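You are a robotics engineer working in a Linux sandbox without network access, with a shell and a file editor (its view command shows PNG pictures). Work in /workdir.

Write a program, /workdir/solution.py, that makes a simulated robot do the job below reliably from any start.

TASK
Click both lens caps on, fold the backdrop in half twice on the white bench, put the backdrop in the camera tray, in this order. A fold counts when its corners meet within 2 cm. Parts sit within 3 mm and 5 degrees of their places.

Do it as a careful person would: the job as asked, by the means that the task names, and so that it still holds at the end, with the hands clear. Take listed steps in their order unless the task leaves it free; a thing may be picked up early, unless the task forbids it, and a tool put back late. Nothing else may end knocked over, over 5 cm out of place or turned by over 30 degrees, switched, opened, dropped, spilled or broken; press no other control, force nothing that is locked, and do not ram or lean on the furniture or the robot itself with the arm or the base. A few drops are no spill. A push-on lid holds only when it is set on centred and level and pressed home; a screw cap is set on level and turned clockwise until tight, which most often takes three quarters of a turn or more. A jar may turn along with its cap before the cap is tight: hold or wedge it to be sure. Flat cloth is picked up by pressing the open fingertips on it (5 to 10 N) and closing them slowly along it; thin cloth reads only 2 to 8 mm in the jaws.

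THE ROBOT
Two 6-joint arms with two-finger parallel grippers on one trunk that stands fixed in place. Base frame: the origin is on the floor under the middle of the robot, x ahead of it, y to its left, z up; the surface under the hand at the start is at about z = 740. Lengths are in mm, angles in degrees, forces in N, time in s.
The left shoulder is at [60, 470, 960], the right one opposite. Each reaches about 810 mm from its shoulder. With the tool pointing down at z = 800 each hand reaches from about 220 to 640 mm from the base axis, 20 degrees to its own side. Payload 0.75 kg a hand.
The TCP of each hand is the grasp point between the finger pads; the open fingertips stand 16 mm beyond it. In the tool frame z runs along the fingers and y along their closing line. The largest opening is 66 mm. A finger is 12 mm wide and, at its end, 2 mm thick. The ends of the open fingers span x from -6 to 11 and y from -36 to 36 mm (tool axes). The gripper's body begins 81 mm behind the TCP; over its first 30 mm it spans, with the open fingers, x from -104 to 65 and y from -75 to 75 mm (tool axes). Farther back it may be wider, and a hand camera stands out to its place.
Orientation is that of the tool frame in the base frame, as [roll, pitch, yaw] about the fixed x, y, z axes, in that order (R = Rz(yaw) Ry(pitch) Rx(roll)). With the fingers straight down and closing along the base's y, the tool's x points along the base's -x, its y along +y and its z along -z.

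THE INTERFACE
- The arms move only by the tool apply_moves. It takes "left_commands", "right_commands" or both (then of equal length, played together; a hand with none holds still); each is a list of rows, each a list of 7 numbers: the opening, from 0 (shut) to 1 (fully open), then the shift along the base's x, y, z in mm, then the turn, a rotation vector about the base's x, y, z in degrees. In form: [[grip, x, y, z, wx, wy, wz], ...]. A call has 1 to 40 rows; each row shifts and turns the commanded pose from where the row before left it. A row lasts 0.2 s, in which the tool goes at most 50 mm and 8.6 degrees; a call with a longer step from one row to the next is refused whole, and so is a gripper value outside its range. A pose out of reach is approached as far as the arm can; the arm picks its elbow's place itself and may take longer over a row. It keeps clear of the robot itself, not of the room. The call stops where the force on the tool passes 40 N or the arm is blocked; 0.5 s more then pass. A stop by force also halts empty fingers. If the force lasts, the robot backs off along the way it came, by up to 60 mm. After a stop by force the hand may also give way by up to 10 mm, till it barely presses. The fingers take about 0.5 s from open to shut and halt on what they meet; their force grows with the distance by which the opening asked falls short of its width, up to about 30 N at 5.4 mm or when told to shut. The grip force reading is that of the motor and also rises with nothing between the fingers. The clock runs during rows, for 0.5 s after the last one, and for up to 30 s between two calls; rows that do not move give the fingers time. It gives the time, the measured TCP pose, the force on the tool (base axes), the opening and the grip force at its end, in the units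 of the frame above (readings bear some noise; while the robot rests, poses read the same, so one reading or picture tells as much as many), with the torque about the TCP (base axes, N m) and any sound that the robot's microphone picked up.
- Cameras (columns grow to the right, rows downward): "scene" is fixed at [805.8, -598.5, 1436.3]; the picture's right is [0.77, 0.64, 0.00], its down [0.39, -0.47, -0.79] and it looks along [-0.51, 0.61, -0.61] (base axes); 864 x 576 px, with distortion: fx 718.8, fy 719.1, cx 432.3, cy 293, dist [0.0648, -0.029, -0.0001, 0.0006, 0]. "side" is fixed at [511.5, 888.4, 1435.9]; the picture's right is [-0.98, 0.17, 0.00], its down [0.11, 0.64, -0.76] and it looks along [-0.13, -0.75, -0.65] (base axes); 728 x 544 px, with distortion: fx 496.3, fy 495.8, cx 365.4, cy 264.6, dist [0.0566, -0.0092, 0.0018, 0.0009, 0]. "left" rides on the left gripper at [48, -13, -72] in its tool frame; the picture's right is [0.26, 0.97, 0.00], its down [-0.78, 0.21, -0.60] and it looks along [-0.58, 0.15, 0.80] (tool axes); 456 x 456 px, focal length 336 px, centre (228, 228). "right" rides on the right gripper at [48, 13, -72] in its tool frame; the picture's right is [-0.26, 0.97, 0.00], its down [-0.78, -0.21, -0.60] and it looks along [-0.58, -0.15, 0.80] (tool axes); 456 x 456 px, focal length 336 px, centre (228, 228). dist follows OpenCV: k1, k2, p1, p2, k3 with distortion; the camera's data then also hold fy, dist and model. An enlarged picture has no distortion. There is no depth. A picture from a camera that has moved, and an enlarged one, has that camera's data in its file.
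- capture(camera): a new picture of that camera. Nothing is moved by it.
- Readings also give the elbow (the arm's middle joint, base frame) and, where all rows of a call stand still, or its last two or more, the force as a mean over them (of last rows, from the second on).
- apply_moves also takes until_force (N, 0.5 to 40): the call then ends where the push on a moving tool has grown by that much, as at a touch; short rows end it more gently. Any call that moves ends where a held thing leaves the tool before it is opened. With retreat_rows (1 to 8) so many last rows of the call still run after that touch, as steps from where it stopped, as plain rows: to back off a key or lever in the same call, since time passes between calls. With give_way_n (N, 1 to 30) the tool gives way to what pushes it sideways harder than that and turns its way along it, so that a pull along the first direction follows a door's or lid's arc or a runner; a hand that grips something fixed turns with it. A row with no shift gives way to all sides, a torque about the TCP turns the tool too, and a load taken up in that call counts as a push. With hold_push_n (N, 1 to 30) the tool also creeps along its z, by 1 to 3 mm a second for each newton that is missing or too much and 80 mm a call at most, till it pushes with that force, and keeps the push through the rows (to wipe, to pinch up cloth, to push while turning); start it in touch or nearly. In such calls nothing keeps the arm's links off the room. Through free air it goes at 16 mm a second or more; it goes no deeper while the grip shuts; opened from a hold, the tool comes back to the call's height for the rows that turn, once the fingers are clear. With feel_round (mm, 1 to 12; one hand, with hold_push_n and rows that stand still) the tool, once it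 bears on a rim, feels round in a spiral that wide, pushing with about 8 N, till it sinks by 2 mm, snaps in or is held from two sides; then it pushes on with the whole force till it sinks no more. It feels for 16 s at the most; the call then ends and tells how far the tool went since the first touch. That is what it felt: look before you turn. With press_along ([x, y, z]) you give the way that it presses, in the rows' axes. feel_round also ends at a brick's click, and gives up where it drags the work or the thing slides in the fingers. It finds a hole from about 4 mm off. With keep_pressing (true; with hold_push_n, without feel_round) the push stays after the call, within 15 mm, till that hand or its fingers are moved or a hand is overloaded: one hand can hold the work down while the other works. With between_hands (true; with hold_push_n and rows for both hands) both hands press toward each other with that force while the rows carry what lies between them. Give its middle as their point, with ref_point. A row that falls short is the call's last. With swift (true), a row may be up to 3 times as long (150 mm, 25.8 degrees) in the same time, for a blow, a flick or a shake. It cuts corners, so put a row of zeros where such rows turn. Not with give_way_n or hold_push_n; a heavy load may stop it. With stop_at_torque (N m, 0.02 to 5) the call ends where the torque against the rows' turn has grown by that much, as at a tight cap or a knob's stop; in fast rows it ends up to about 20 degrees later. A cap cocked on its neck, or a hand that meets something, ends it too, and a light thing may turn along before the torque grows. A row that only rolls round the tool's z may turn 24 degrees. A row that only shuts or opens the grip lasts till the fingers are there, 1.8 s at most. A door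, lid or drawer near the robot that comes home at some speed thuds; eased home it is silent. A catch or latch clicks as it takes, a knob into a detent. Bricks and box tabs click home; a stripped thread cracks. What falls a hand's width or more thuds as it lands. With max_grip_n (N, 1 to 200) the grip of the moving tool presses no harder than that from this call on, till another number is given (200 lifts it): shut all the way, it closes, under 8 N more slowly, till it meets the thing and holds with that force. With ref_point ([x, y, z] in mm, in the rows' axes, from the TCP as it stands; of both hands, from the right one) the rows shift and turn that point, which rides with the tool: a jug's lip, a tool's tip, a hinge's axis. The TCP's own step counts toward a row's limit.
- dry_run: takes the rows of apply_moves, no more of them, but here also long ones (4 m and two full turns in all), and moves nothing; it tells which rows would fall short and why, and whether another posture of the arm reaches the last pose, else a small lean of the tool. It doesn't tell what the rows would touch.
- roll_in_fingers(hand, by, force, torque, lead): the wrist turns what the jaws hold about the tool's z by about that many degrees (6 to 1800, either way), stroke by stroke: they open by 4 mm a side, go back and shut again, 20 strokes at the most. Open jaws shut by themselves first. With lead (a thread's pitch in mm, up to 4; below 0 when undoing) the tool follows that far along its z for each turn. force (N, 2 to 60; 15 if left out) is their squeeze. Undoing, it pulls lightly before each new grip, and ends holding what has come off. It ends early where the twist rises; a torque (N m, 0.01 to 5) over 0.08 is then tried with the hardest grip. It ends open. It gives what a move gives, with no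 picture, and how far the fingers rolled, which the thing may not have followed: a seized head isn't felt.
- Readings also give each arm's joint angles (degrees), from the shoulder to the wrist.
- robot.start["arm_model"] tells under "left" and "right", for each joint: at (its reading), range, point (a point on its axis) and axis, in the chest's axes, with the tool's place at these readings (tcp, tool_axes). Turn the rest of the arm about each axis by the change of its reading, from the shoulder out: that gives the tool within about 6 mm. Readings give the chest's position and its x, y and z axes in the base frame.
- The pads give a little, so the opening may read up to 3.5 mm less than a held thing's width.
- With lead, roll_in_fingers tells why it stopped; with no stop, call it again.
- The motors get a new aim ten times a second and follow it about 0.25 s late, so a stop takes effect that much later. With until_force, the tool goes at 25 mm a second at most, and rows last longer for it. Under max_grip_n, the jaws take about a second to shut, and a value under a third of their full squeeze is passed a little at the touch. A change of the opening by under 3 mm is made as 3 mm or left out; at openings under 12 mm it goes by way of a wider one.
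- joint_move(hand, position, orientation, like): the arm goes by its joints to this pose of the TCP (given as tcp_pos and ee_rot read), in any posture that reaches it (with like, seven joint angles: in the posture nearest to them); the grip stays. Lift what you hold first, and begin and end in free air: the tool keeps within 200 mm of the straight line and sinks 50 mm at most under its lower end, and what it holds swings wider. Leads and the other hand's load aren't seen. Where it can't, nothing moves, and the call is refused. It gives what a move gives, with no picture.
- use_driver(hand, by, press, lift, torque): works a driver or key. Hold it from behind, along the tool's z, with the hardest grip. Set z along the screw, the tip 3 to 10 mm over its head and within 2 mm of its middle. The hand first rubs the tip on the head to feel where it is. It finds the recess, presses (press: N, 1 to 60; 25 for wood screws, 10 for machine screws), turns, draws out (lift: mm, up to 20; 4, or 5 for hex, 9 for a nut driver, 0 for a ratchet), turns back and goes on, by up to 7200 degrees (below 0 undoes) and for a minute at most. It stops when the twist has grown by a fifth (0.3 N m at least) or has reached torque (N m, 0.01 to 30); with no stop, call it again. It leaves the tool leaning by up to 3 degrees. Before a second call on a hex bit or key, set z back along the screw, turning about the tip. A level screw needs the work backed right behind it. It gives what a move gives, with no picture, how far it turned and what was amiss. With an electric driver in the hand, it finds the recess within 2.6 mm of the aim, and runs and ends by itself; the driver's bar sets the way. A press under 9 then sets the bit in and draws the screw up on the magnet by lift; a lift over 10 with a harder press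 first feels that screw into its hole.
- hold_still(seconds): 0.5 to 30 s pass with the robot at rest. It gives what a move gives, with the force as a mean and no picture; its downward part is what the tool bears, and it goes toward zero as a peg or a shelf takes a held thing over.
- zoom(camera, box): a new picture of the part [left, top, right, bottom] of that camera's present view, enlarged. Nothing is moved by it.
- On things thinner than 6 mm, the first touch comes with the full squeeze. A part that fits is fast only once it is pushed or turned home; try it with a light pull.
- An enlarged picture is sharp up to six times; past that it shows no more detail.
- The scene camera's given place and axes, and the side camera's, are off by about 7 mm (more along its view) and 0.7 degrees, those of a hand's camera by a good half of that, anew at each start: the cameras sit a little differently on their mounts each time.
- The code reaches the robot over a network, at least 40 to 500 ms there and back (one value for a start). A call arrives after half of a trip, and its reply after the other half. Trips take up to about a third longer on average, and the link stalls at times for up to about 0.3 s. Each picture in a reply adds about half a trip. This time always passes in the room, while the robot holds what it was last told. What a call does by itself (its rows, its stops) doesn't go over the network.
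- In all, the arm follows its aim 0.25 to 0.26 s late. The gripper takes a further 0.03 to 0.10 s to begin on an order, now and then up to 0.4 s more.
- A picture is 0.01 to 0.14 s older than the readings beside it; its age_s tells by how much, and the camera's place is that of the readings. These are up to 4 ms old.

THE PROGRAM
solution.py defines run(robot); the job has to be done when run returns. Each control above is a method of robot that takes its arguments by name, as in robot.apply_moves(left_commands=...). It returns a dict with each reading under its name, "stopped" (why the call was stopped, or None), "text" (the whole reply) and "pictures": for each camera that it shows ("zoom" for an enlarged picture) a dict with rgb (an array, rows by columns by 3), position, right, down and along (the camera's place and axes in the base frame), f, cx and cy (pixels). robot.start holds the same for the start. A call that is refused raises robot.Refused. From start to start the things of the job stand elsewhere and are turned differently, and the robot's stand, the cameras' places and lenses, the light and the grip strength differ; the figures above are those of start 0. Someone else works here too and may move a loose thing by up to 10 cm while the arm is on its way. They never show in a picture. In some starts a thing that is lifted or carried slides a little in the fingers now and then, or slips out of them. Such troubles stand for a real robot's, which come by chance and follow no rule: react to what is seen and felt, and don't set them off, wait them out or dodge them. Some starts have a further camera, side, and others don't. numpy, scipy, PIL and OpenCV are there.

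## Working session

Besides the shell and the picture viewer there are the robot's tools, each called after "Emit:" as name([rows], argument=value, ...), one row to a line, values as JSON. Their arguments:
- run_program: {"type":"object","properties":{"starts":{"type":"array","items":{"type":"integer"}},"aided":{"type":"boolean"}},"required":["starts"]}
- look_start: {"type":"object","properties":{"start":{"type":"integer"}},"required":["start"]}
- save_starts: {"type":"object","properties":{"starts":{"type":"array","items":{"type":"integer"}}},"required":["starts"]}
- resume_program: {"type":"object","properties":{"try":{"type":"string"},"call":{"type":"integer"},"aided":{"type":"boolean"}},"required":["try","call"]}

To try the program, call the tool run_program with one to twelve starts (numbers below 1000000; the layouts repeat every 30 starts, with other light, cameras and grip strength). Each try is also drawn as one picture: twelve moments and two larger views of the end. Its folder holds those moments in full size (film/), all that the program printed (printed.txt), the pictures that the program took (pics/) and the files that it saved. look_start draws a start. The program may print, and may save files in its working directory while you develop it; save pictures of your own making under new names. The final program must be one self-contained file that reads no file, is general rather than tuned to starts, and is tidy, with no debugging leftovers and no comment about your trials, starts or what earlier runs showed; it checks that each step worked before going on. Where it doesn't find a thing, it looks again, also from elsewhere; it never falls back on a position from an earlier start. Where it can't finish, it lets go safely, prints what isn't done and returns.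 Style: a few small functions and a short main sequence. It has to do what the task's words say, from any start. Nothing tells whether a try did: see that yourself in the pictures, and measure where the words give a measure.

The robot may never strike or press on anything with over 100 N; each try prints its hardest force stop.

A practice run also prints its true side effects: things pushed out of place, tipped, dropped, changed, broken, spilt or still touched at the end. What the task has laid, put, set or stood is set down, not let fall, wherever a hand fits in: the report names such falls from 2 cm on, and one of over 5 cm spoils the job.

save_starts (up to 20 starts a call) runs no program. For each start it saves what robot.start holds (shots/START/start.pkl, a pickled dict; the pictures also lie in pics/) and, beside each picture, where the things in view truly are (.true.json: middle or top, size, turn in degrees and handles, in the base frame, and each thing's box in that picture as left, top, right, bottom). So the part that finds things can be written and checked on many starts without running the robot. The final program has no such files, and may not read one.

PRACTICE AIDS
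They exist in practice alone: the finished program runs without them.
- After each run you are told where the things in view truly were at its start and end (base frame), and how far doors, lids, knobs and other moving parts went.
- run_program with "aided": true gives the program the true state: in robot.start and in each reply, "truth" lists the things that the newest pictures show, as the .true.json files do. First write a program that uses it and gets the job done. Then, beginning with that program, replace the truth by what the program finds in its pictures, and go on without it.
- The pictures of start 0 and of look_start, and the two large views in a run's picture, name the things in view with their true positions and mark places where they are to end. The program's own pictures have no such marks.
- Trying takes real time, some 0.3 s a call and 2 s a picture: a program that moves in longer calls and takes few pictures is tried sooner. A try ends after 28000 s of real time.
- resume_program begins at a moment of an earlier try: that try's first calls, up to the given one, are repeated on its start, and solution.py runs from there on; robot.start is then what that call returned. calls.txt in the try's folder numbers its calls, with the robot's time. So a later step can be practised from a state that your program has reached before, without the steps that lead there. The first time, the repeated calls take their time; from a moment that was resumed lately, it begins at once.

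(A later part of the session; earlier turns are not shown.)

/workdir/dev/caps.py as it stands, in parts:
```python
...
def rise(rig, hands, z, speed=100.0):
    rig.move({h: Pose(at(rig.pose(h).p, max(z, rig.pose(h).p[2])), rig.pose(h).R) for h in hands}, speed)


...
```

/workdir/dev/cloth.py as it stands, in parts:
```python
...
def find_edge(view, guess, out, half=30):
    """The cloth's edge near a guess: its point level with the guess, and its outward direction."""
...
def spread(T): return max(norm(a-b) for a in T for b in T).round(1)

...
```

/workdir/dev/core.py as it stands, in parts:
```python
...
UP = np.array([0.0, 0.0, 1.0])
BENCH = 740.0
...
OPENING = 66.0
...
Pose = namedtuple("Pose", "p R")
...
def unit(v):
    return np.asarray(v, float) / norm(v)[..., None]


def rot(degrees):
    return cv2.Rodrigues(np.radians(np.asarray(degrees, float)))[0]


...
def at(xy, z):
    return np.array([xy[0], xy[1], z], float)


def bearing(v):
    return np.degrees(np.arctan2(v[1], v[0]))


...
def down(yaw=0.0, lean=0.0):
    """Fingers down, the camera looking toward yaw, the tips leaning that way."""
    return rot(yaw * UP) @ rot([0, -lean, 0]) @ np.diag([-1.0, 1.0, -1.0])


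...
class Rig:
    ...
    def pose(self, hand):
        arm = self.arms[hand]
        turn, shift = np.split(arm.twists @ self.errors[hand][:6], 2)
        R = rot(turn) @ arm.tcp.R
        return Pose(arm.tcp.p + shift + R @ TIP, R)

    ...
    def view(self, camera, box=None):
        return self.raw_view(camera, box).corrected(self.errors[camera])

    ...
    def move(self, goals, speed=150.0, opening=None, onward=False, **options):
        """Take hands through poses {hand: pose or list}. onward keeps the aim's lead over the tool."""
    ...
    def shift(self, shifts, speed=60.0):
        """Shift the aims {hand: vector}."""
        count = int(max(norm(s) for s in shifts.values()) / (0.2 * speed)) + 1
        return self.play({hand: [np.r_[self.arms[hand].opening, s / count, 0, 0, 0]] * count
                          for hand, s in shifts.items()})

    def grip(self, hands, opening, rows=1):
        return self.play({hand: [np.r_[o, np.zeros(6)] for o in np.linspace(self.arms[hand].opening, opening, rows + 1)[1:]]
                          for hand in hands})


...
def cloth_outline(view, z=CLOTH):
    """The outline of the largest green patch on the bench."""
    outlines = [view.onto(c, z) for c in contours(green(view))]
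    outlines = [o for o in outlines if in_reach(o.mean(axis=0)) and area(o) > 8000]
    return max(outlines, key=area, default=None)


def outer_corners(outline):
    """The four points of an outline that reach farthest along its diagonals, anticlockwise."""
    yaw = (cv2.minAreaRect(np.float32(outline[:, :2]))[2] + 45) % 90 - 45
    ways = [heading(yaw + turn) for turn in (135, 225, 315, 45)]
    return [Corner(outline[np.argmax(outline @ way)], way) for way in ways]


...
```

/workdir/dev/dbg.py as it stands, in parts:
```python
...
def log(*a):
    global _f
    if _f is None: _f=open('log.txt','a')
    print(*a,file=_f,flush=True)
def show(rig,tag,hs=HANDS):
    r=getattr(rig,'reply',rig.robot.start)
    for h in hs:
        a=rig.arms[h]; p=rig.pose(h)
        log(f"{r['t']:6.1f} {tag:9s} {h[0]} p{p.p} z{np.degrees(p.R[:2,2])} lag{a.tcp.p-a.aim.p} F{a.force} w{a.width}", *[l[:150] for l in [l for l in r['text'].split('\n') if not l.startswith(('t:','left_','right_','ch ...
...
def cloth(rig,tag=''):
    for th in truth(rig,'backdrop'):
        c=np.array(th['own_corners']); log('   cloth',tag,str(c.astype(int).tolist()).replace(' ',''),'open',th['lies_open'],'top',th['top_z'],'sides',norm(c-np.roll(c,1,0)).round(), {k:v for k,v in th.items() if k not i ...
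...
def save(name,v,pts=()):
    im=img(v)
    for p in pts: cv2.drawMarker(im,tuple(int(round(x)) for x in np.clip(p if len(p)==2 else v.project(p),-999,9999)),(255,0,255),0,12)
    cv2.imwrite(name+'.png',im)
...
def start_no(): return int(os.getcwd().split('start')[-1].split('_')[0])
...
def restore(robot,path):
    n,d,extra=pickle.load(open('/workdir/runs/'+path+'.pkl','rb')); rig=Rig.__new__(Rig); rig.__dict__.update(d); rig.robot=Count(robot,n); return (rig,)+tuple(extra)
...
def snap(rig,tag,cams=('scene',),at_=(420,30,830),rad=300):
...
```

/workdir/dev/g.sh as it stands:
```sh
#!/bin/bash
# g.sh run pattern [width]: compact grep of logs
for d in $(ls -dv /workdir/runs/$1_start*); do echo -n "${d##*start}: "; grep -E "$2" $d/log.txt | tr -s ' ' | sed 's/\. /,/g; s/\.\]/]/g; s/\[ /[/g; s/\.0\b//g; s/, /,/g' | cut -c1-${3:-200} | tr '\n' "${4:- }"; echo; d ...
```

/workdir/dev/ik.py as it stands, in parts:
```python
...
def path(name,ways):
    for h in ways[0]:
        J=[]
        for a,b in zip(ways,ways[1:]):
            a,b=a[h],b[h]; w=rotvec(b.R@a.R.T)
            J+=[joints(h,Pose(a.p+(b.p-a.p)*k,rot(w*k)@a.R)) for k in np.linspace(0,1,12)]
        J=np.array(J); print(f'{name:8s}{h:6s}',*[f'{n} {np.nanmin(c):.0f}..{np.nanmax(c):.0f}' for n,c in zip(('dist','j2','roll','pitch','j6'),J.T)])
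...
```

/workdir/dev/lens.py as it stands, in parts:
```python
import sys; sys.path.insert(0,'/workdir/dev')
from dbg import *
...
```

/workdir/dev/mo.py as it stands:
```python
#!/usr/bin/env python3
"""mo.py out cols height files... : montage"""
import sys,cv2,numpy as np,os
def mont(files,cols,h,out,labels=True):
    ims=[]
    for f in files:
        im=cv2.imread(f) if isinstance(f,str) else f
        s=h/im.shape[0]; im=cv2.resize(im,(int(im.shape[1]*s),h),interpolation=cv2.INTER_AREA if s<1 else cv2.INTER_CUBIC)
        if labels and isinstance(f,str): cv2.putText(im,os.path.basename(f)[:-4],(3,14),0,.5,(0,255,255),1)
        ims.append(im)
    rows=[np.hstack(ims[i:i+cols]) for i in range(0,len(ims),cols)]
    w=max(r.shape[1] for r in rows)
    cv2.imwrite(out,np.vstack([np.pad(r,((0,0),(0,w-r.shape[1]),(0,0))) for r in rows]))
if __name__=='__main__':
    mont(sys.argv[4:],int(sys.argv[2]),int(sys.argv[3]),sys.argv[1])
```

```bash
cd /workdir && cat dev/caps.py dev/ik.py; ls runs/023_start2 runs/023_start13 | head -80; dev/g.sh 023 '^PG|^PAGE|^LAY' 90
```

```text
from core import *
from dbg import log, show, save

CAP_RADIUS, CAP_HEIGHT = 20.3, 15.0
GLASS_RADIUS, GLASS = 13.5, BENCH + 86.0


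def red(view):
    r, g, b = np.moveaxis(view.rgb, 2, 0)
    return (r - np.maximum(g, b)) / (r + 0.05) > 0.17


def blue(view):
    r, g, b = np.moveaxis(view.rgb, 2, 0)
    return (b - r) / (b + 0.08) > 0.24


def fit_round(view, pixels, radius, height, top, play):
    """The middle of the top of an upright round thing with this outline; its top lies about play off top."""
    if len(pixels) < 15:
        return None
    pixels = pixels[::len(pixels) // 100 + 1]
    guess = view.onto(pixels, top).mean(axis=0)
    grain = 0.3 + norm(guess - view.origin) / view.f

    def misfit(x):
        a, b = (view.onto(pixels, z)[:, :2] - x[:2] for z in (x[2], x[2] - height))
        share = np.clip(np.sum(a * (a - b), axis=1) / norm(a - b) ** 2, 0, 1)
        gaps = (norm(a + share[:, None] * (b - a)) - x[3]) / grain
        return np.r_[gaps / (1 + gaps ** 2) ** 0.25, (x[2] - top) / play, (x[3] - radius) / grain * 2]

    fit = least_squares(misfit, np.r_[guess, radius], max_nfev=30)
    good = view.onto(pixels, fit.x[2])[abs(fit.fun[:-2]) < 1]
    fits = len(good) > 0.7 * len(pixels) and area(good) > radius ** 2 and norm(fit.fun[-2:]) < 4
    return fit.x[:3] if fits and in_reach(fit.x) else None


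def find_caps(view, top=BENCH + CAP_HEIGHT, play=2.0):
    clear = ~ndimage.binary_dilation((view.rgb[..., 0] < 0.4) & ~red(view), iterations=3, border_value=1)
    found = [fit_round(view, c[clear[c[:, 1], c[:, 0]]], CAP_RADIUS, CAP_HEIGHT, top, play) for c in contours(red(view))]
    return [p for p in found if p is not None]


def find_lenses(view, play=2.0):
    found = [fit_round(view, c, GLASS_RADIUS, 0.1, GLASS, play) for c in contours(blue(view))]
    return [p for p in found if p is not None]


def nearest(points, guess, within):
    return min((p for p in points if norm((p - guess)[:2]) < within), key=lambda p: norm(p - guess), default=None)


def cap_yaw(cap, low, tall):
    """The hand's yaw that keeps fingers and camera farthest from the low and the tall things round a cap."""
    def room(yaw):
        ahead, aside = heading(yaw)[:2], heading(yaw + 90)[:2]
        tips = cap[:2] + np.outer([-36, -25, 25, 36], aside)
        bulk = cap[:2] + np.r_[np.outer([-65, -35, 35, 65], aside), np.outer([-45, -80], ahead)]
        gaps = [norm(p[:2] - tips).min() - 6 for p in low] + [norm(p[:2] - bulk).min() - 45 for p in tall]
        return min(gaps + [25]) - 0.05 * abs(yaw)
    return max(range(-90, 91, 10), key=room)


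def close_up(rig, hand, point, radius):
    return rig.view(hand, rig.box(rig.view(hand), point, radius))


def lower(rig, goals, heights, speed=30.0):
    """Come down over the goals in stages: joints that keep their direction keep their lag, so it can be taken up."""
    for stage, height in enumerate(heights):
        rig.move({hand: Pose(g.p + height * UP, g.R) for hand, g in goals.items()}, speed, onward=stage > 0)
        log('      lower', height, *[rig.pose(h).p - g.p for h, g in goals.items()])


def rise(rig, hands, z, speed=100.0):
    rig.move({h: Pose(at(rig.pose(h).p, max(z, rig.pose(h).p[2])), rig.pose(h).R) for h in hands}, speed)


def search(rig, find, count):
    """Look over the bench with the hand cameras, from one place after another, till so many things are found."""
    found = []
    for x, y, yaw in ((330, 250, 0), (330, 130, 0), (430, 300, 0), (380, 170, 50), (400, 350, -50)):
        rig.move({h: Pose(np.array([x, SIGN[h] * y, BENCH + 240]), down(SIGN[h] * yaw, -10)) for h in HANDS},
                 speed=200, opening=OPENING)
        for hand in HANDS[::-1]:
            found += [p for p in find(rig.view(hand)) if nearest(found, p, 30) is None]
            if len(found) >= count:
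                return found
    return found


def locate_lenses(rig):
    """The hand that is to cap the lenses, and their places as that hand sees them, the nearer one first."""
    lenses = sorted(search(rig, find_lenses, 2), key=lambda p: p[0])
    if len(lenses) != 2:
        raise Trouble("the two lenses were not found")
    hand = min(HANDS, key=lambda h: norm(rig.arms[h].shoulder - lenses[0]))
    for i, lens in enumerate(lenses):
        rig.move({hand: Pose(lens + 35 * UP, down())})
        seen = nearest(find_lenses(close_up(rig, hand, lens, 35)), lens, 20)
        lenses[i] = lens if seen is None else seen
    return hand, lenses


def pick_cap(rig, hand, lenses):
    """Take a loose cap from the bench; where it stood, or None if the hand came up empty."""
    def loose(view):
        return [p for p in find_caps(view) if nearest(lenses, p, 450) is not None]

    caps = search(rig, loose, 1)
    if not caps:
        raise Trouble("no loose lens cap was found")
    cap = min(caps, key=lambda p: norm(p - lenses[0]))
    rig.move({hand: Pose(cap + [-10, 0, 150], down())})
    view = rig.view(hand)
    others = [view.onto(c[::4], BENCH + 8) for c in contours(green(view) | red(view))]
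    cap = nearest(loose(view), cap, 120)
    if cap is None:
        return None
    R = down(cap_yaw(cap, [p for points in others for p in points if norm(p - cap) > 35], lenses))
    rig.move({hand: [Pose(at(cap, GLASS + 40), R), Pose(at(cap, BENCH + 35), R)]}, speed=100)
    cap = nearest(find_caps(close_up(rig, hand, cap, 40)), cap, 15)
    if cap is not None:
        lower(rig, {hand: Pose(at(cap, BENCH + 3), R)}, (20, 12, 0), speed=20)
        rig.grip([hand], 0, rows=4); show(rig, 'grip', [hand])
    rise(rig, [hand], GLASS + 50)
    return Pose(at(cap, BENCH + 3), R) if cap is not None and holds_cap(rig, hand) else None


def holds_cap(rig, hand):
    return abs(rig.arms[hand].width - 2 * CAP_RADIUS) < 4


def press_cap(rig, hand, lens):
    """Set the held cap on a lens and press it home; true if it clicked."""
    for _ in range(3):
        rig.move({hand: Pose(lens + 50 * UP, down())}, speed=100)
        lower(rig, {hand: Pose(lens, down())}, (32,))
        tips = rig.pose(hand).p
        top = nearest(find_caps(close_up(rig, hand, tips + 10 * UP, 35), tips[2] + 10, 5.0), tips, 15)
        log('   held', None if top is None else top - tips)
        if top is None or not holds_cap(rig, hand):
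            return False
        goal = Pose(lens + CAP_HEIGHT * UP - (top - tips), down())
        for height in (17, 9, 2):
            rig.move({hand: Pose(goal.p + height * UP, goal.R)}, 30, onward=True); log('      lower', height, rig.pose(hand).p - goal.p)
        if norm((rig.pose(hand).p - goal.p)[:2]) < 2:
            break
    rig.play({hand: [np.zeros(7)] * 8}, hold_push_n=20, feel_round=5)
    log('   feel', rig.pose(hand).p - goal.p, [l for l in rig.reply['text'].split('\n') if 'heard' in l or 'went' in l])
    return "snap" in rig.reply["text"]


def cap_lenses(rig):
    hand, lenses = locate_lenses(rig)
    for lens in lenses:
        for _ in range(4):
            place = pick_cap(rig, hand, lenses)
            clicked = place is not None and press_cap(rig, hand, lens)
            if not clicked and holds_cap(rig, hand):
                rise(rig, [hand], GLASS + 50)
                rig.move({hand: [Pose(at(place.p, GLASS + 45), place.R), Pose(place.p + 20 * UP, place.R)]}, speed=100)
                lower(rig, {hand: place}, (10, -2), speed=20)
            rig.grip([hand], 56, rows=2)
            rise(rig, [hand], GLASS + 50, speed=60)
            if clicked and nearest(find_caps(close_up(rig, hand, lens, 40), GLASS + 2, 4.0), lens, 4) is not None:
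                break
            log('   RETRY cap')
        else:
            raise Trouble("a lens cap would not click on")
from core import *
def joints(hand,P):
    S=np.array([60,470*SIGN[hand],960.]); W=P.p-216*P.R[:,2]-P.R[:,0]*3; d=W-S; r=norm(d[:2]); D=norm(d); a,b=305.6,300
    if D>=a+b: return D,np.nan,np.nan,np.nan,np.nan
    az=bearing(d); el=np.degrees(np.arctan2(d[2],r)); fa=el-np.degrees(np.arccos((b*b+D*D-a*a)/(2*b*D))); ua=el+np.degrees(np.arccos((a*a+D*D-b*b)/(2*a*D)))
    F=rot(az*UP)@rot([0,-fa,0]); z=F.T@P.R[:,2]
    pitch=np.degrees(np.arccos(z[0])); roll=np.degrees(np.arctan2(z[1],-z[2]))
    G=F@rot([roll,0,0])@rot([0,pitch,0]); x=G.T@P.R[:,0]
    return D,90-ua,roll,pitch,np.degrees(np.arctan2(x[1],-x[2]))
class Fake:
    leaned=Rig.leaned
    def __init__(s):
        s.arms={h:type('A',(),dict(shoulder=np.array([60,470*SIGN[h],960.])))for h in HANDS}
def path(name,ways):
    for h in ways[0]:
        J=[]
        for a,b in zip(ways,ways[1:]):
            a,b=a[h],b[h]; w=rotvec(b.R@a.R.T)
            J+=[joints(h,Pose(a.p+(b.p-a.p)*k,rot(w*k)@a.R)) for k in np.linspace(0,1,12)]
        J=np.array(J); print(f'{name:8s}{h:6s}',*[f'{n} {np.nanmin(c):.0f}..{np.nanmax(c):.0f}' for n,c in zip(('dist','j2','roll','pitch','j6'),J.T)])
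if __name__=='__main__':
    rig=Fake(); print(np.round(joints('left',Pose(np.array([324,136,995.]),down()))))
    def L(xl,xr,z,tl,tr,yc=58,w=190):
        turn=-np.degrees(np.arcsin((xl-xr)/2/w)); R=rot(turn*UP); c=np.array([(xl+xr)/2,yc,740+z])
        return {h:rig.leaned(h,c+R@[0,SIGN[h]*w,0],R@rot([0,-t,0])@down(-90*SIGN[h])) for h,t in zip(HANDS,(tl,tr))}
    path('018',[L(400,400,190,0,0),L(570,570,185,27,15),L(480,480,120,55,30),L(400,400,45,55,30),L(370,370,35,55,30),L(310,310,15,0,0)])
    path('new',[L(420,420,190,0,0),L(660,650,170,40,25),L(600,590,135,50,30),L(490,480,45,55,30),L(460,440,35,55,30),L(445,400,25,10,10),L(440,305,15,0,0)])
    def Q(x,y,z,yaw=-90,w=70,leans=(27,-5)):
        return {h:rig.leaned(h,np.array([x,y,BENCH+z])-SIGN[h]*w*heading(yaw),down(yaw,lean)) for h,lean in zip(HANDS,leans)}
    path('lift',[Q(378,-135,0,-21),Q(380,-125,80,-21),Q(410,-30,380,-21),Q(380,30,380,-55),Q(300,45,375)])
    path('lay',[Q(300,45,375),Q(330,45,310),Q(530,45,150),Q(500,45,135),Q(410,45,70),Q(340,45,30)])
runs/023_start13:
c_left.png
c_right.png
calls.txt
film
film.png
flat.pkl
lay1.pkl
log.txt
page.pkl
pics
printed.txt
s01_flat_sc.png
s02_hang1_sc.png
s03_page_sc.png
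s04_page_sc.png
s05_page_sc.png
s06_page_sc.png
solution.py
up1.pkl

runs/023_start2:
c_left.png
c_right.png
calls.txt
film
film.png
flat.pkl
lay1.pkl
log.txt
page.pkl
pics
printed.txt
s01_flat_sc.png
s02_hang1_sc.png
s03_page_sc.png
s04_page_sc.png
s05_page_sc.png
s06_page_sc.png
solution.py
up1.pkl
2: LAY [-11,7,0] [-7,12,-8] LAY [-6,6,-1] [-9,8,-2] LAY [-6,5,-2] [-3,8,-2] LAY [-6,6,-2] [-3,8,-2] PG [-2,161,84] [107,207,2] [110,202,8] PG [-2,114,130] [17,163,13] [33,163,14] PG [-3,42,145] [-10,89,42] [4,102,42] PG [5,-28,139] [-7,18,46] [-0,35,48] PG [24,-96,103] [106,-158,10] [115,-153,5] PG [13,-144,50] [133,-169,5] [136,-161,4] PG [0,-173,28] [131,-196,5] [138,-184,3] PAGE 19.3 [[-1,-4,2],[-3,4,-2],[-3,-8,-1],[6,8,0]] 
4: LAY [-7,9,0] [4,10,-4] LAY [-5,9,-1] [-7,7,-2] LAY [-3,10,-2] [-1,7,-2] LAY [-3,10,-2] [0,8,-1] PG [-2,158,84] [117,205,9] [116,199,8] PG [-2,114,127] [40,180,1] [51,170,6] PG [0,42,140] [-4,83,10] [11,93,23] PG [11,-29,135] [2,33,23] [16,39,37] PG [28,-97,99] [160,-42,66] [170,-86,51] PG [16,-145,47] [139,-151,6] [137,-138,4] PG [0,-171,25] [146,-186,3] [141,-154,3] PAGE 50.4 [[6,-2,0],[-4,-10,-1],[-4,-20,1],[2,30,0]] 
7: LAY [-155,-127,0] [14,35,-13] LAY [-155,-127,0] [13,39,0] LAY [-157,-127,0] [14,38,0] LAY [-163,-119,0] [14,36,1] PG [-4,288,56] [-96,75,1] [67,194,1] PG [-1,223,85] [-96,75,1] [67,194,1] PG [0,99,82] [-96,75,1] [67,194,1] PG [2,-22,64] [-96,75,1] [67,194,1] PG [2,-23,64] [-96,75,1] [67,194,1] PG [1,-24,65] [-96,75,1] [67,194,1] PG [1,-25,64] [-96,75,1] [67,194,1] PAGE 351.3 [[-156,75,0],[82,-116,0],[68,-152,0],[7,194,0]] 
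10: LAY [-149,-136,0] [20,27,-10] LAY [-149,-136,0] [13,28,0] LAY [-151,-134,0] [1,37,3] LAY [-162,-122,0] [2,36,9] PG [-2,251,59] [-102,50,1] [60,172,1] PG [2,172,90] [-102,50,1] [60,172,1] PG [1,57,89] [-102,50,1] [60,172,1] PG [2,-57,85] [-102,50,1] [60,172,1] PG [4,-68,83] [-102,50,1] [60,172,1] PG [3,-69,83] [-102,50,1] [60,172,1] PG [3,-71,83] [-102,50,1] [60,172,1] PAGE 311.4 [[-162,50,-2],[83,-92,5],[80,-129,-2],[-0,172,-2]] 
13: LAY [-7,7,0] [5,10,-7] LAY [-6,7,-2] [-5,6,-1] LAY [-5,7,-2] [-1,7,-2] LAY [-4,7,-2] [0,7,-2] PG [3,154,85] [116,206,3] [116,200,6] PG [23,107,127] [51,170,13] [68,172,19] PG [55,37,141] [44,126,51] [64,138,62] PG [70,-34,135] [51,44,52] [59,64,69] PG [56,-97,84] [160,-112,2] [166,-104,1] PG [17,-148,52] [142,-168,6] [150,-158,2] PG [2,-176,30] [132,-196,7] [140,-188,4] PAGE 19.7 [[-2,-1,3],[-1,1,-2],[-4,-9,-1],[6,8,0]] 
17: 
18: LAY [-28,15,126] [-19,48,-4] LAY [-86,7,103] [-21,47,0] LAY [-130,6,42] [-3,46,0] LAY [-142,11,23] [-2,46,0] PG [-1,153,80] [5,170,83] [118,188,2] PG [-1,107,138] [4,121,150] [39,145,16] PG [0,37,162] [-0,46,180] [14,95,60] PG [12,-32,157] [11,-32,178] [7,28,68] PG [23,-97,111] [27,-109,128] [18,-10,55] PG [17,-145,42] [16,-171,42] [14,-48,45] PG [4,-172,19] [1,-198,17] [7,-79,37] PAGE 193.6 [[-72,-34,3],[68,-3,-13],[70,-49,-13],[-66,85,23]] 
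20: LAY [-4,8,0] [-15,12,-6] LAY [-2,8,-2] [-13,9,0] LAY [-1,7,-2] [-5,11,-1] LAY [-1,8,-2] [-2,11,-1] PG [-6,161,59] [122,201,1] [121,198,3] PG [-3,112,79] [83,197,1] [87,187,3] PG [-2,38,88] [60,133,1] [65,118,4] PG [-1,-31,88] [85,65,14] [92,46,22] PG [9,-93,87] [113,-17,50] [132,-110,6] PG [13,-143,51] [140,-149,4] [139,-124,4] PG [-1,-171,32] [133,-183,5] [137,-152,5] PAGE 50.2 [[-1,-1,2],[-3,-9,-2],[0,-20,-1],[3,30,2]] 
```

```bash
cd /workdir && python3 dev/mo.py /tmp/a.png 6 300 runs/023_start2/s0*.png runs/023_start13/s0*.png runs/023_start4/s0*.png runs/023_start20/s0*.png && python3 dev/mo.py /tmp/b.png 4 330 runs/023_start{7,10,17,18}/s01*.png runs/023_start{7,10,18}/s02*.png; dev/g.sh 023 'REL|cloth flat' 110
```

```text
2:  REL up [-22.6 21.4 -7.3] [-0.9 -17.7 -35.4] diag 397 354  REL hang [-23,9,-11.4] [-17,-9,-38.2] diag 478 427  REL low [-23.4 7.9 -3.5] [12.9 -10.4 -25.2] diag 489 437  cloth flat [[238,216,678],[269,-163,742],[476,-206,741],[512,191,741]] open 0.83 top 746 sides [282,386,211,3  cloth flat [[238,216,678],[269,-163,742],[476,-206,741],[512,191,741]] open 0.83 top 746 sides [282,386,211,3  REL flat [-18.1 -7.3 -217.6] [15.7 4.4 -149.7] diag 489 429 
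4:  REL up [-10.3 24.9 -28.4] [-33.3 -20.3 -36,] diag 386 371  REL hang [-3.4 11.1 -37.5] [14.7 -4,-53.3] diag 457 407  REL low [6.9 24.1 -26.2] [28,-9,-23.1] diag 487 430  cloth flat [[265,219,741],[283,-172,741],[484,-205,741],[520,194,741]] open 0.86 top 759 sides [256,391,204,4  cloth flat [[265,219,741],[283,-172,741],[484,-205,741],[520,194,741]] open 0.86 top 759 sides [256,391,204,4  REL flat [12.7 3.3 -153.7] [29.2 -11.5 -149.2] diag 477 436 
7:  REL up [-14.4 24.3 -59.9] [9.6 -13.4 -52.6] diag 380 345  REL hang [3.4 7.3 -71,] [16.5 -9.8 -51.1] diag 437 408  REL low [40,6.6 -30.7] [37,-16.4 -23.1] diag 448 428  cloth flat [[297,228,741],[289,-172,741],[462,-195,741],[492,202,741]] open 0.78 top 756 sides [197,400,175,3  cloth flat [[297,228,741],[289,-172,741],[462,-195,741],[492,202,741]] open 0.78 top 756 sides [197,400,175,3  REL flat [42.3 5.9 -155.6] [38.4 -3.8 -149.2] diag 454 426 
10:  REL up [-18.2 34.9 -53,] [11.9 -14.1 -48.3] diag 370 333  REL hang [-13,11.6 -64.3] [-22.8 -8.8 -45.2] diag 436 408  REL low [37,19.6 -30.4] [31,-18.3 -29.4] diag 453 428  cloth flat [[298,221,741],[293,-179,741],[470,-196,741],[489,203,741]] open 0.79 top 756 sides [192,400,178,3  cloth flat [[298,221,741],[293,-179,741],[470,-196,741],[489,203,741]] open 0.79 top 756 sides [192,400,178,3  REL flat [36.4 13.2 -153.3] [30.8 -19.9 -154.8] diag 451 429 
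13:  REL up [-7.9 12.4 -50.2] [-1.1 -24.9 -30.2] diag 360 351  REL hang [14.9 7,-48,] [-1.4 -17.3 -38,] diag 446 424  REL low [24.8 6.9 -29.7] [18.6 -18.9 -23.5] diag 457 438  cloth flat [[284,224,741],[282,-173,741],[466,-201,741],[502,197,741]] open 0.82 top 757 sides [220,397,186,4  cloth flat [[284,224,741],[282,-173,741],[466,-201,741],[502,197,741]] open 0.82 top 757 sides [220,397,186,4  REL flat [25.1 12.5 -154.7] [16.6 -9.2 -155.9] diag 462 430 
17:  REL up [-65.9 2.6 -63.2] [18.2 -18.1 -43.6] diag 402 332  REL hang [-90.4 -411.4 -283.9] [7.3 -5.3 -49.3] diag 133 334  REL low [221.4 -415.2 -28.1] [33.3 -18,-25.7] diag 117 359  cloth flat [[486,-208,741],[291,-185,741],[376,-168,741],[611,3,741]] open 0.37 top 789 sides [245,196,87,291  cloth flat [[486,-208,741],[291,-185,741],[376,-168,741],[611,3,741]] open 0.37 top 789 sides [245,196,87,291  REL flat [218.7 -415.2 -153.9] [26.3 -22.1 -154.2] diag 117 371 
18:  REL up [-1.7 25.8 -62.5] [3.9 -17.7 -55.7] diag 363 341  REL hang [15,16.7 -62.8] [14.7 11.8 -66.9] diag 399 338  REL low [35.9 17.2 -32.7] [27.5 -17,-25,] diag 427 421  cloth flat [[291,223,741],[282,-176,741],[428,-184,741],[440,216,742]] open 0.66 top 750 sides [149,399,146,4  cloth flat [[291,223,741],[282,-176,741],[428,-184,741],[440,216,742]] open 0.66 top 750 sides [149,399,146,4  REL flat [33.6 16.2 -154.2] [30.9 -16.3 -151.3] diag 429 423 
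20:  REL up [-11.8 19.7 -15.8] [-1.8 -13.6 -18.4] diag 380 369  REL hang [-4.5 16.1 -21.4] [4.6 -3.8 -24.7] diag 477 462  REL low [-10.3 16.1 -16.8] [-8.9 -12.5 -17.2] diag 496 487  cloth flat [[235,229,701],[260,-157,744],[532,-176,741],[535,223,741]] open 0.92 top 758 sides [303,389,273,3  cloth flat [[235,229,701],[260,-157,744],[532,-176,741],[535,223,741]] open 0.92 top 758 sides [303,389,273,3  REL flat [-14.9 13.3 -195,] [5.4 9.8 -146.1] diag 504 469 
```

View /tmp/a.png

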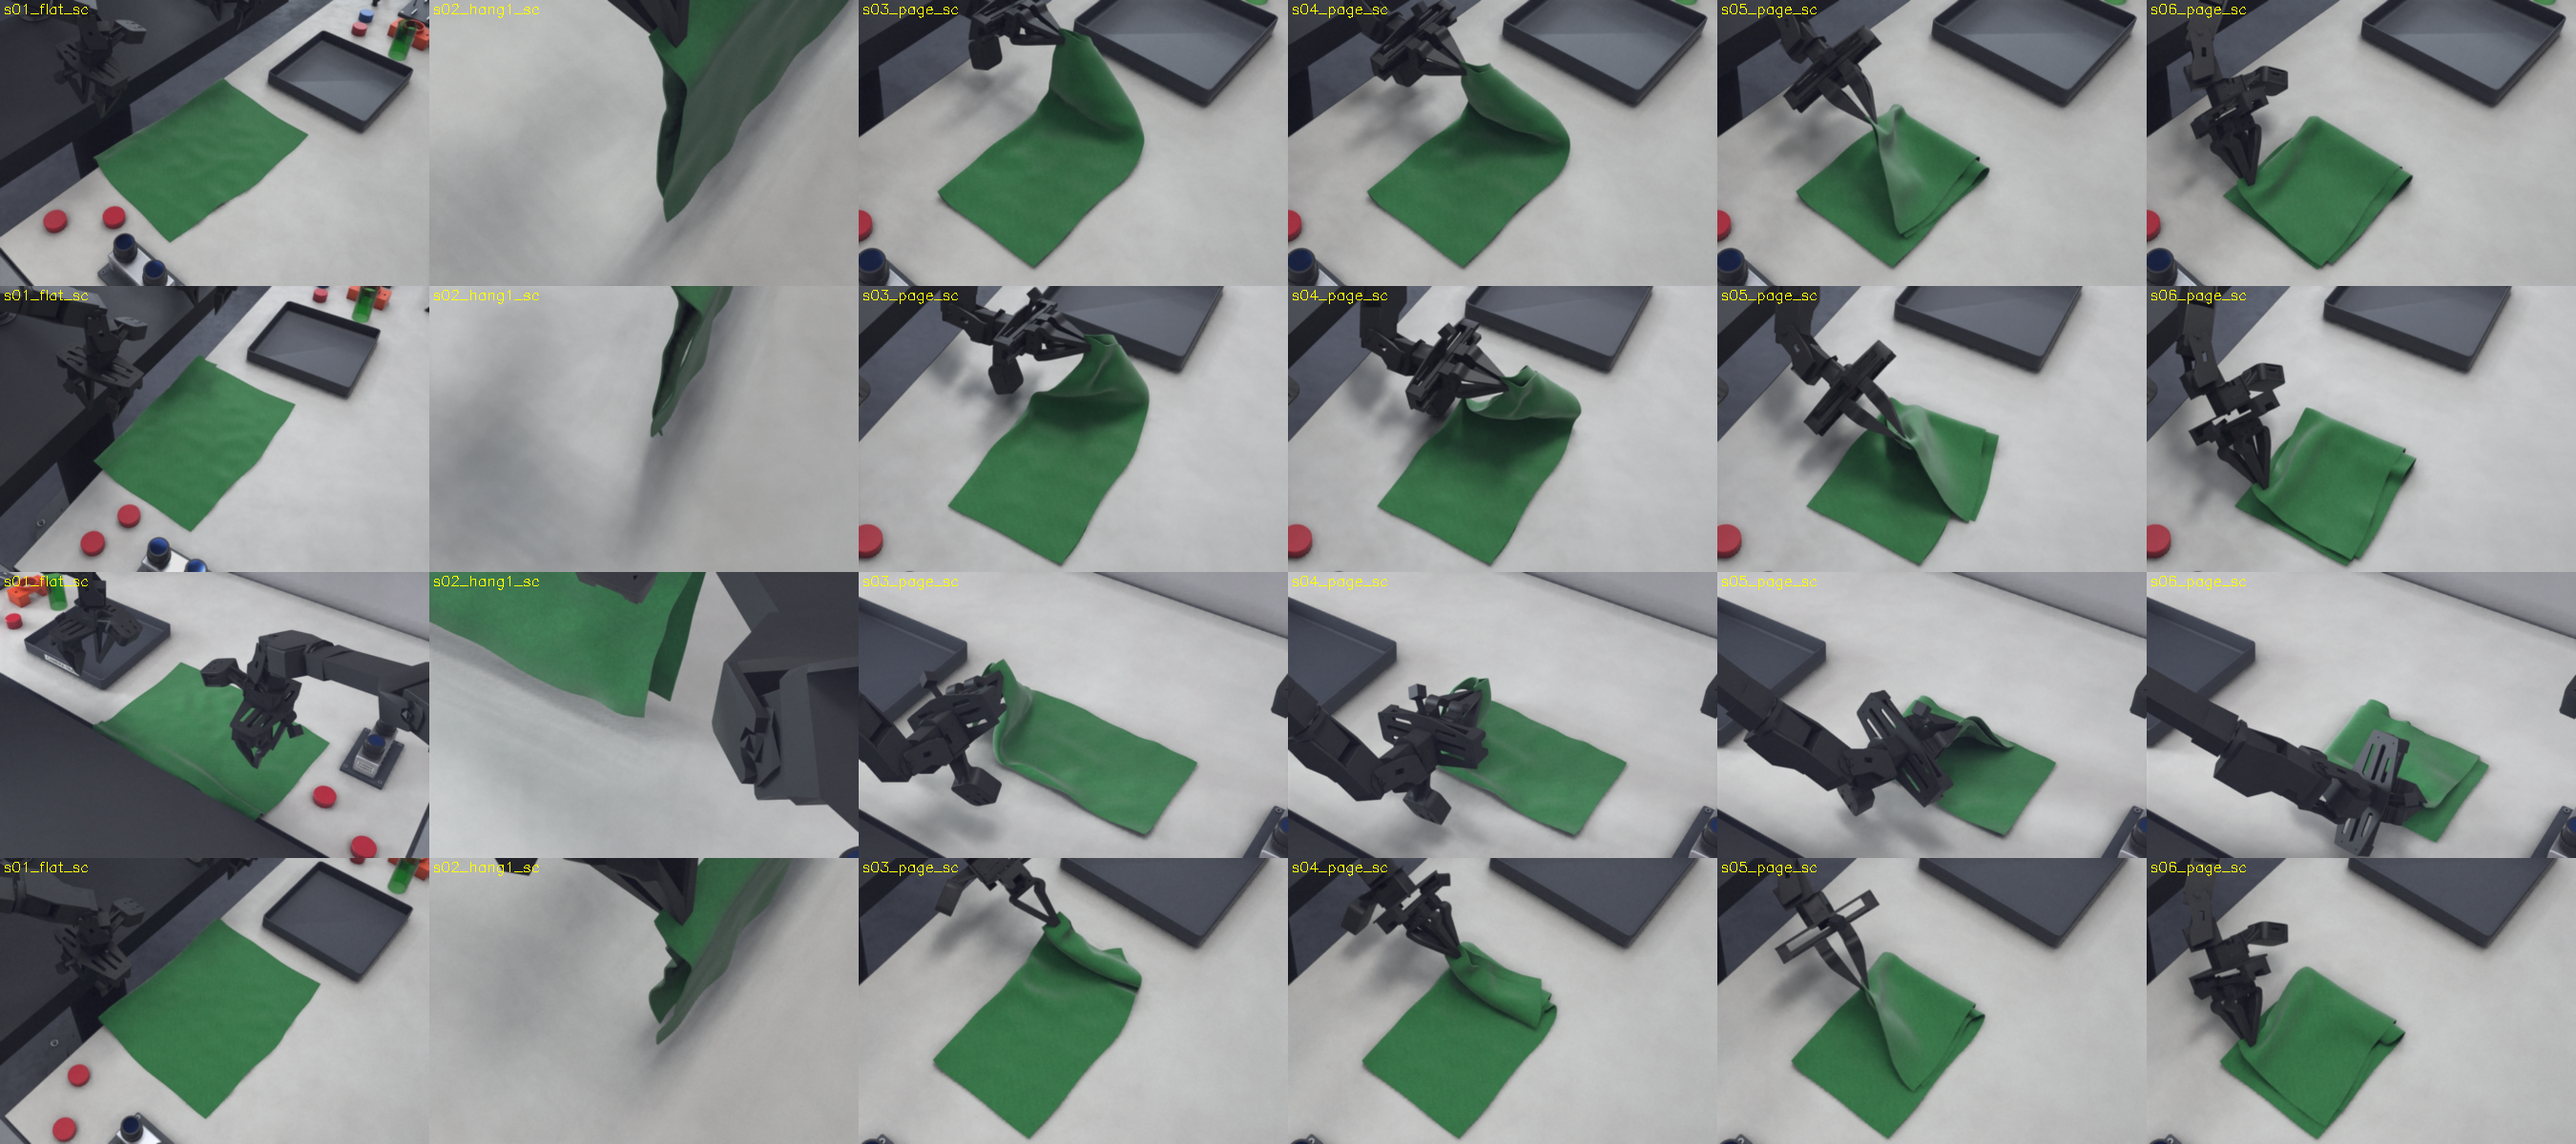

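View /tmp/b.png

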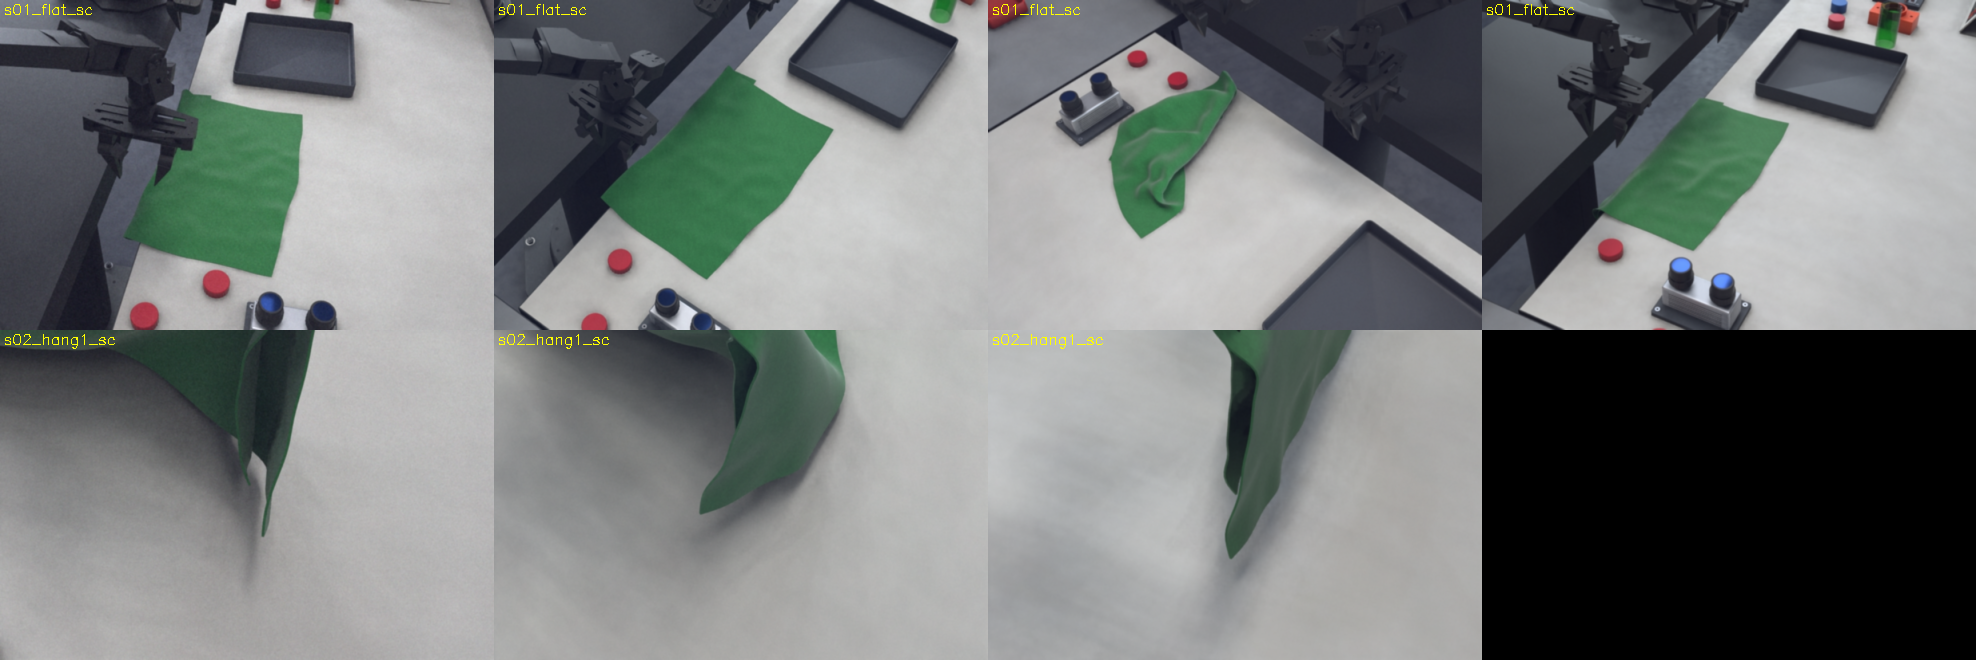

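```bash
cd /workdir
grep -E "CHECK" runs/023_start2/log.txt runs/023_start13/log.txt; grep -E " (press|shut|up) " runs/023_start7/log.txt | cut -c1-200 | tail -7; tail -4 runs/023_start2/log.txt | cut -c1-250; python3 dev/mo.py /tmp/a.png 2 600 runs/023_start2/s06*.png runs/023_start13/s06*.png
```

```text
runs/023_start2/log.txt:CHECK flat 36
runs/023_start2/log.txt:CHECK up1 48
runs/023_start2/log.txt:CHECK lay1 56
runs/023_start2/log.txt:CHECK page 70
runs/023_start13/log.txt:CHECK flat 37
runs/023_start13/log.txt:CHECK up1 49
runs/023_start13/log.txt:CHECK lay1 57
runs/023_start13/log.txt:CHECK page 71
   REL up [-14.4  24.3 -59.9] [  9.6 -13.4 -52.6] diag 380.0 345.0
  74.2 press     l p[320.9 199.  742.7] z[ 0.5 -0. ] lag[ 0.6  2.1 17.9] F[-4.3  7.5 22.4] w48.1
  74.2 press     r p[ 298.6 -160.9  743.6] z[0.6 0.9] lag[-0.7 -1.6 14.2] F[-3.4 -5.3 21.8] w48.4
  82.2 shut      l p[319.8 195.1 742.8] z[ 0.7 -0.4] lag[-0.6 -1.7 18.1] F[-7.8  4.9 19.5] w0.0
  82.2 shut      r p[ 299.9 -155.8  744.3] z[1.  1.4] lag[ 0.5  3.4 14.9] F[-2.9 -1.7 19.7] w2.5
  84.4 up        l p[311.4 205.4 778.8] z[-2.2  1.6] lag[0. 0. 0.] F[ 1.  -0.3  1.2] w0.0 stopped in row 5 (left hand): the held thing left the tool; the commanded pose is now the measured one
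  84.4 up        r p[ 290.  -170.2  775.8] z[-1.5 -1.5] lag[0. 0. 0.] F[-1.2 -0.1  1.1] w2.4 stopped in row 5 (left hand): the held thing left the tool; the commanded pose is now the measured one
   cloth page [[573,-129,745],[571,-122,741],[571,-134,742],[580,-117,743]] open 0.27 top 775.0 sides [14.  8. 12. 19.] 
   cloth  [[573,-129,745],[571,-122,741],[571,-134,742],[580,-117,743]] open 0.27 top 775.0 sides [14.  8. 12. 19.] 
PAGE 19.3 [[-1.0, -4.0, 2.0], [-3.0, 4.0, -2.0], [-3.0, -8.0, -1.0], [6.0, 8.0, 0.0]]
CHECK page 70
```

View /tmp/a.png

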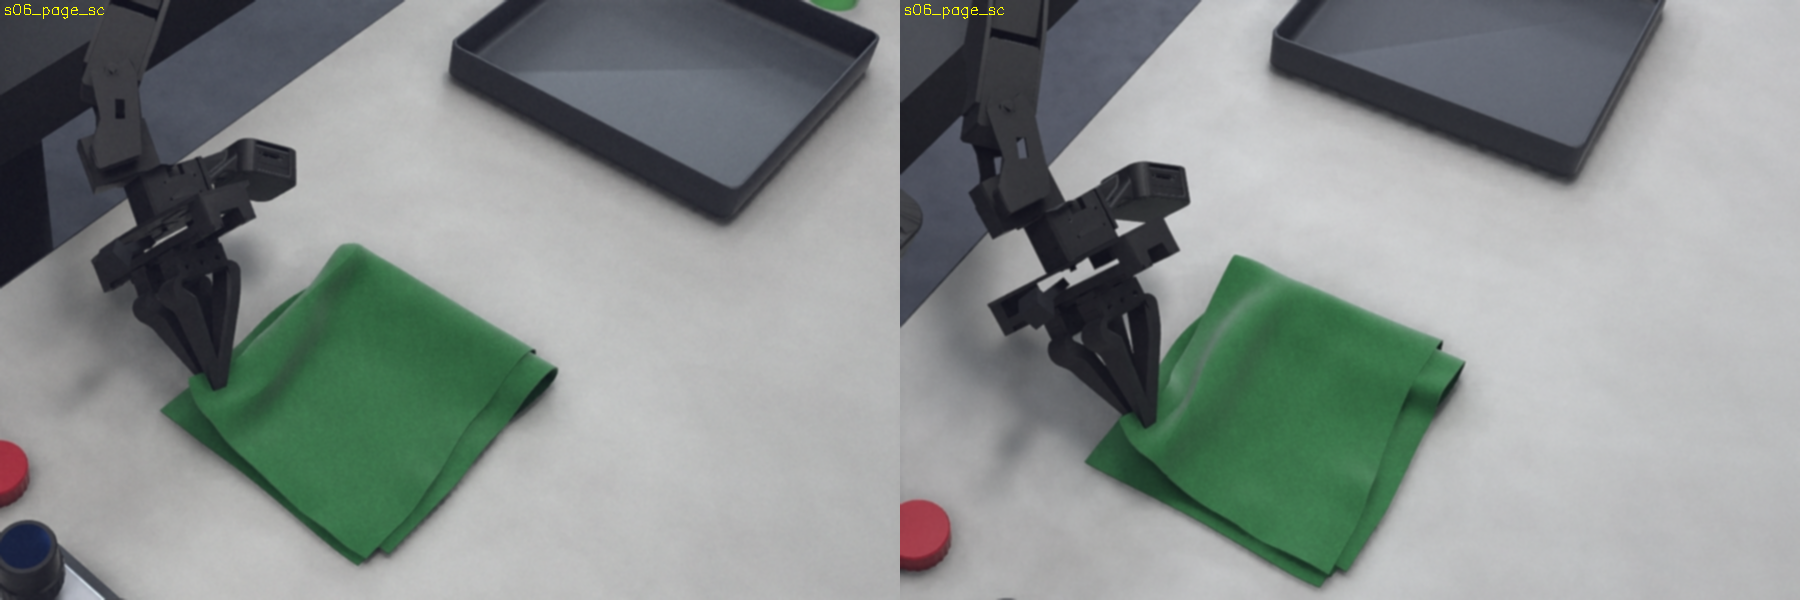

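```bash
cd /workdir && cat >> dev/cloth.py <<'E'

def rep(rig,tag):
    T=cloth(rig); log('REP',tag,spread(T),T.mean(0).round(),(T-T.mean(0)).round().astype(int).tolist()); return T

def let_go(rig):
    rig.grip(['left'],26,3); rep(rig,'open'); p,R=rig.pose('left')
    back=unit(at(-R[:,2],0))
    rig.move({'left':[Pose(p+45*back+8*UP,R),Pose(p+60*back+90*UP,R)]},speed=60); rep(rig,'released')

def scoop(rig,tilt=55,op=44,bite=30,dz=-3):
    T=cloth(rig); mid=at(T.mean(0)+[-70,100,0],BENCH)
    rig.move({'left':Pose(mid+[-30,60,190],down())},opening=OPENING)
    v=rig.view('left'); cs=outer_corners(cloth_outline(v,BENCH+6)); u=unit(at(cs[3].p-cs[0].p,0)); out=np.cross(UP,u)
    e=find_edge(v,(cs[0].p+cs[3].p)/2,out); save('packet',v,[c.p for c in cs]+[e.p]); log('edge',e.p,bearing(e.out),[c.p for c in cs])
    out=e.out; R=rot(-tilt*np.cross(out,UP))@down(bearing(out)-90)
    def tip(s,z): return {'left':Pose(at(e.p-s*out,BENCH+z)-R[:,1]*(op/2+2),R)}
    rig.move(tip(-25,70),opening=op); rig.move(tip(-25,25),speed=60)
    for z,speed in ((16,30),(8,30),(dz,18)): rig.move(tip(-25,z),speed,onward=True); show(rig,'down',['left'])
    snap(rig,'scoop0',('scene',),e.p,110)
    rig.shift({'left':-out*(25+bite)},speed=30); show(rig,'slid',['left']); rep(rig,'slid'); snap(rig,'scoop1',('scene','left'),e.p,110)
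    rig.grip(['left'],0,6); show(rig,'shut',['left']); rep(rig,'shut'); snap(rig,'scoop2',('scene',),e.p,110)
    return e,R

def carry(rig,e,R):
    p=rig.pose('left').p; out=e.out; R0=down(bearing(out)-90)
    def Q(p,tilt): return {'left':Pose(np.array(p,float),rot([-tilt,0,0])@down())}
    for k,(q,t) in enumerate([(p+[0,10,70],45),(p+[0,20,150],30),(p+[0,40,230],15),((465,290,990),10),((465,335,935),25),((465,400,875),30),((465,460,810),20),((465,490,770),8)]):
        rig.move(Q(q,t),speed=80); rep(rig,f'c{k}'); show(rig,'carry',['left'])
        if k in (1,2,5,7): snap(rig,f'c{k}',('scene',),np.array(q)+[0,-50,-60],190)
    rig.grip(['left'],26,3); rise(rig,['left'],900,60); rep(rig,'end'); snap(rig,'end',('scene',),(465,405,750),190)
E
cat > solution.py <<'E'
import sys; sys.path.insert(0,'/workdir/dev')
from dbg import *
from cloth import *
def run(robot):
    rig,=restore(robot,f'023_start{start_no()}/page'); rep(rig,'held')
    let_go(rig); snap(rig,'rel',('scene',),(520,-30,750),170)
    carry(rig,*scoop(rig))
E
```

```text
(no output)
```

Emit:
resume_program(try="023_start2", call=70, aided=true)

```text
start 2: the program ran to its end; ended at 140 s after 31 calls; force stops 0; side effects: none; picture: runs/024_start2/film.png
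truly, at the start (base frame, mm): lens cap middle [368.0, -241.0, 747.0], turned -97.0 degrees; lens cap middle [296.0, -319.0, 747.0], turned -55.0 degrees; backdrop middle [495.0, 29.0, 751.0], its own corners [[350.0, 154.0, 741.0], [403.0, -125.0, 741.0], [639.0, -96.0, 741.0], [592.0, 188.0, 741.0]], 53% lying open; white bench top [595.0, 470.0, 740.0], turned -90.0 degrees; backdrop tray top [465.0, 405.0, 744.0], turned -90.0 degrees; camera tray middle [465.0, 405.0, 757.0], turned -90.0 degrees
truly, at the end (base frame, mm): lens cap middle [368.0, -241.0, 747.0], turned -97.0 degrees; lens cap middle [296.0, -319.0, 747.0], turned -55.0 degrees; backdrop middle [470.0, -32.0, 745.0], its own corners [[521.0, -145.0, 745.0], [523.0, -136.0, 741.0], [519.0, -149.0, 741.0], [532.0, -135.0, 744.0]], 27% lying open; white bench top [595.0, 470.0, 740.0], turned -90.0 degrees; backdrop tray top [465.0, 405.0, 744.0], turned -90.0 degrees; camera tray middle [465.0, 405.0, 757.0], turned -90.0 degrees; stack tube middle [525.0, 610.0, 790.0], turned -90.0 degrees; test slug middle [395.0, 640.0, 752.0], turned -90.0 degrees; filter bowl middle [575.0, -630.0, 790.0], turned -90.0 degrees; tube bridge middle [515.0, 710.0, 763.0], turned -95.0 degrees
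```

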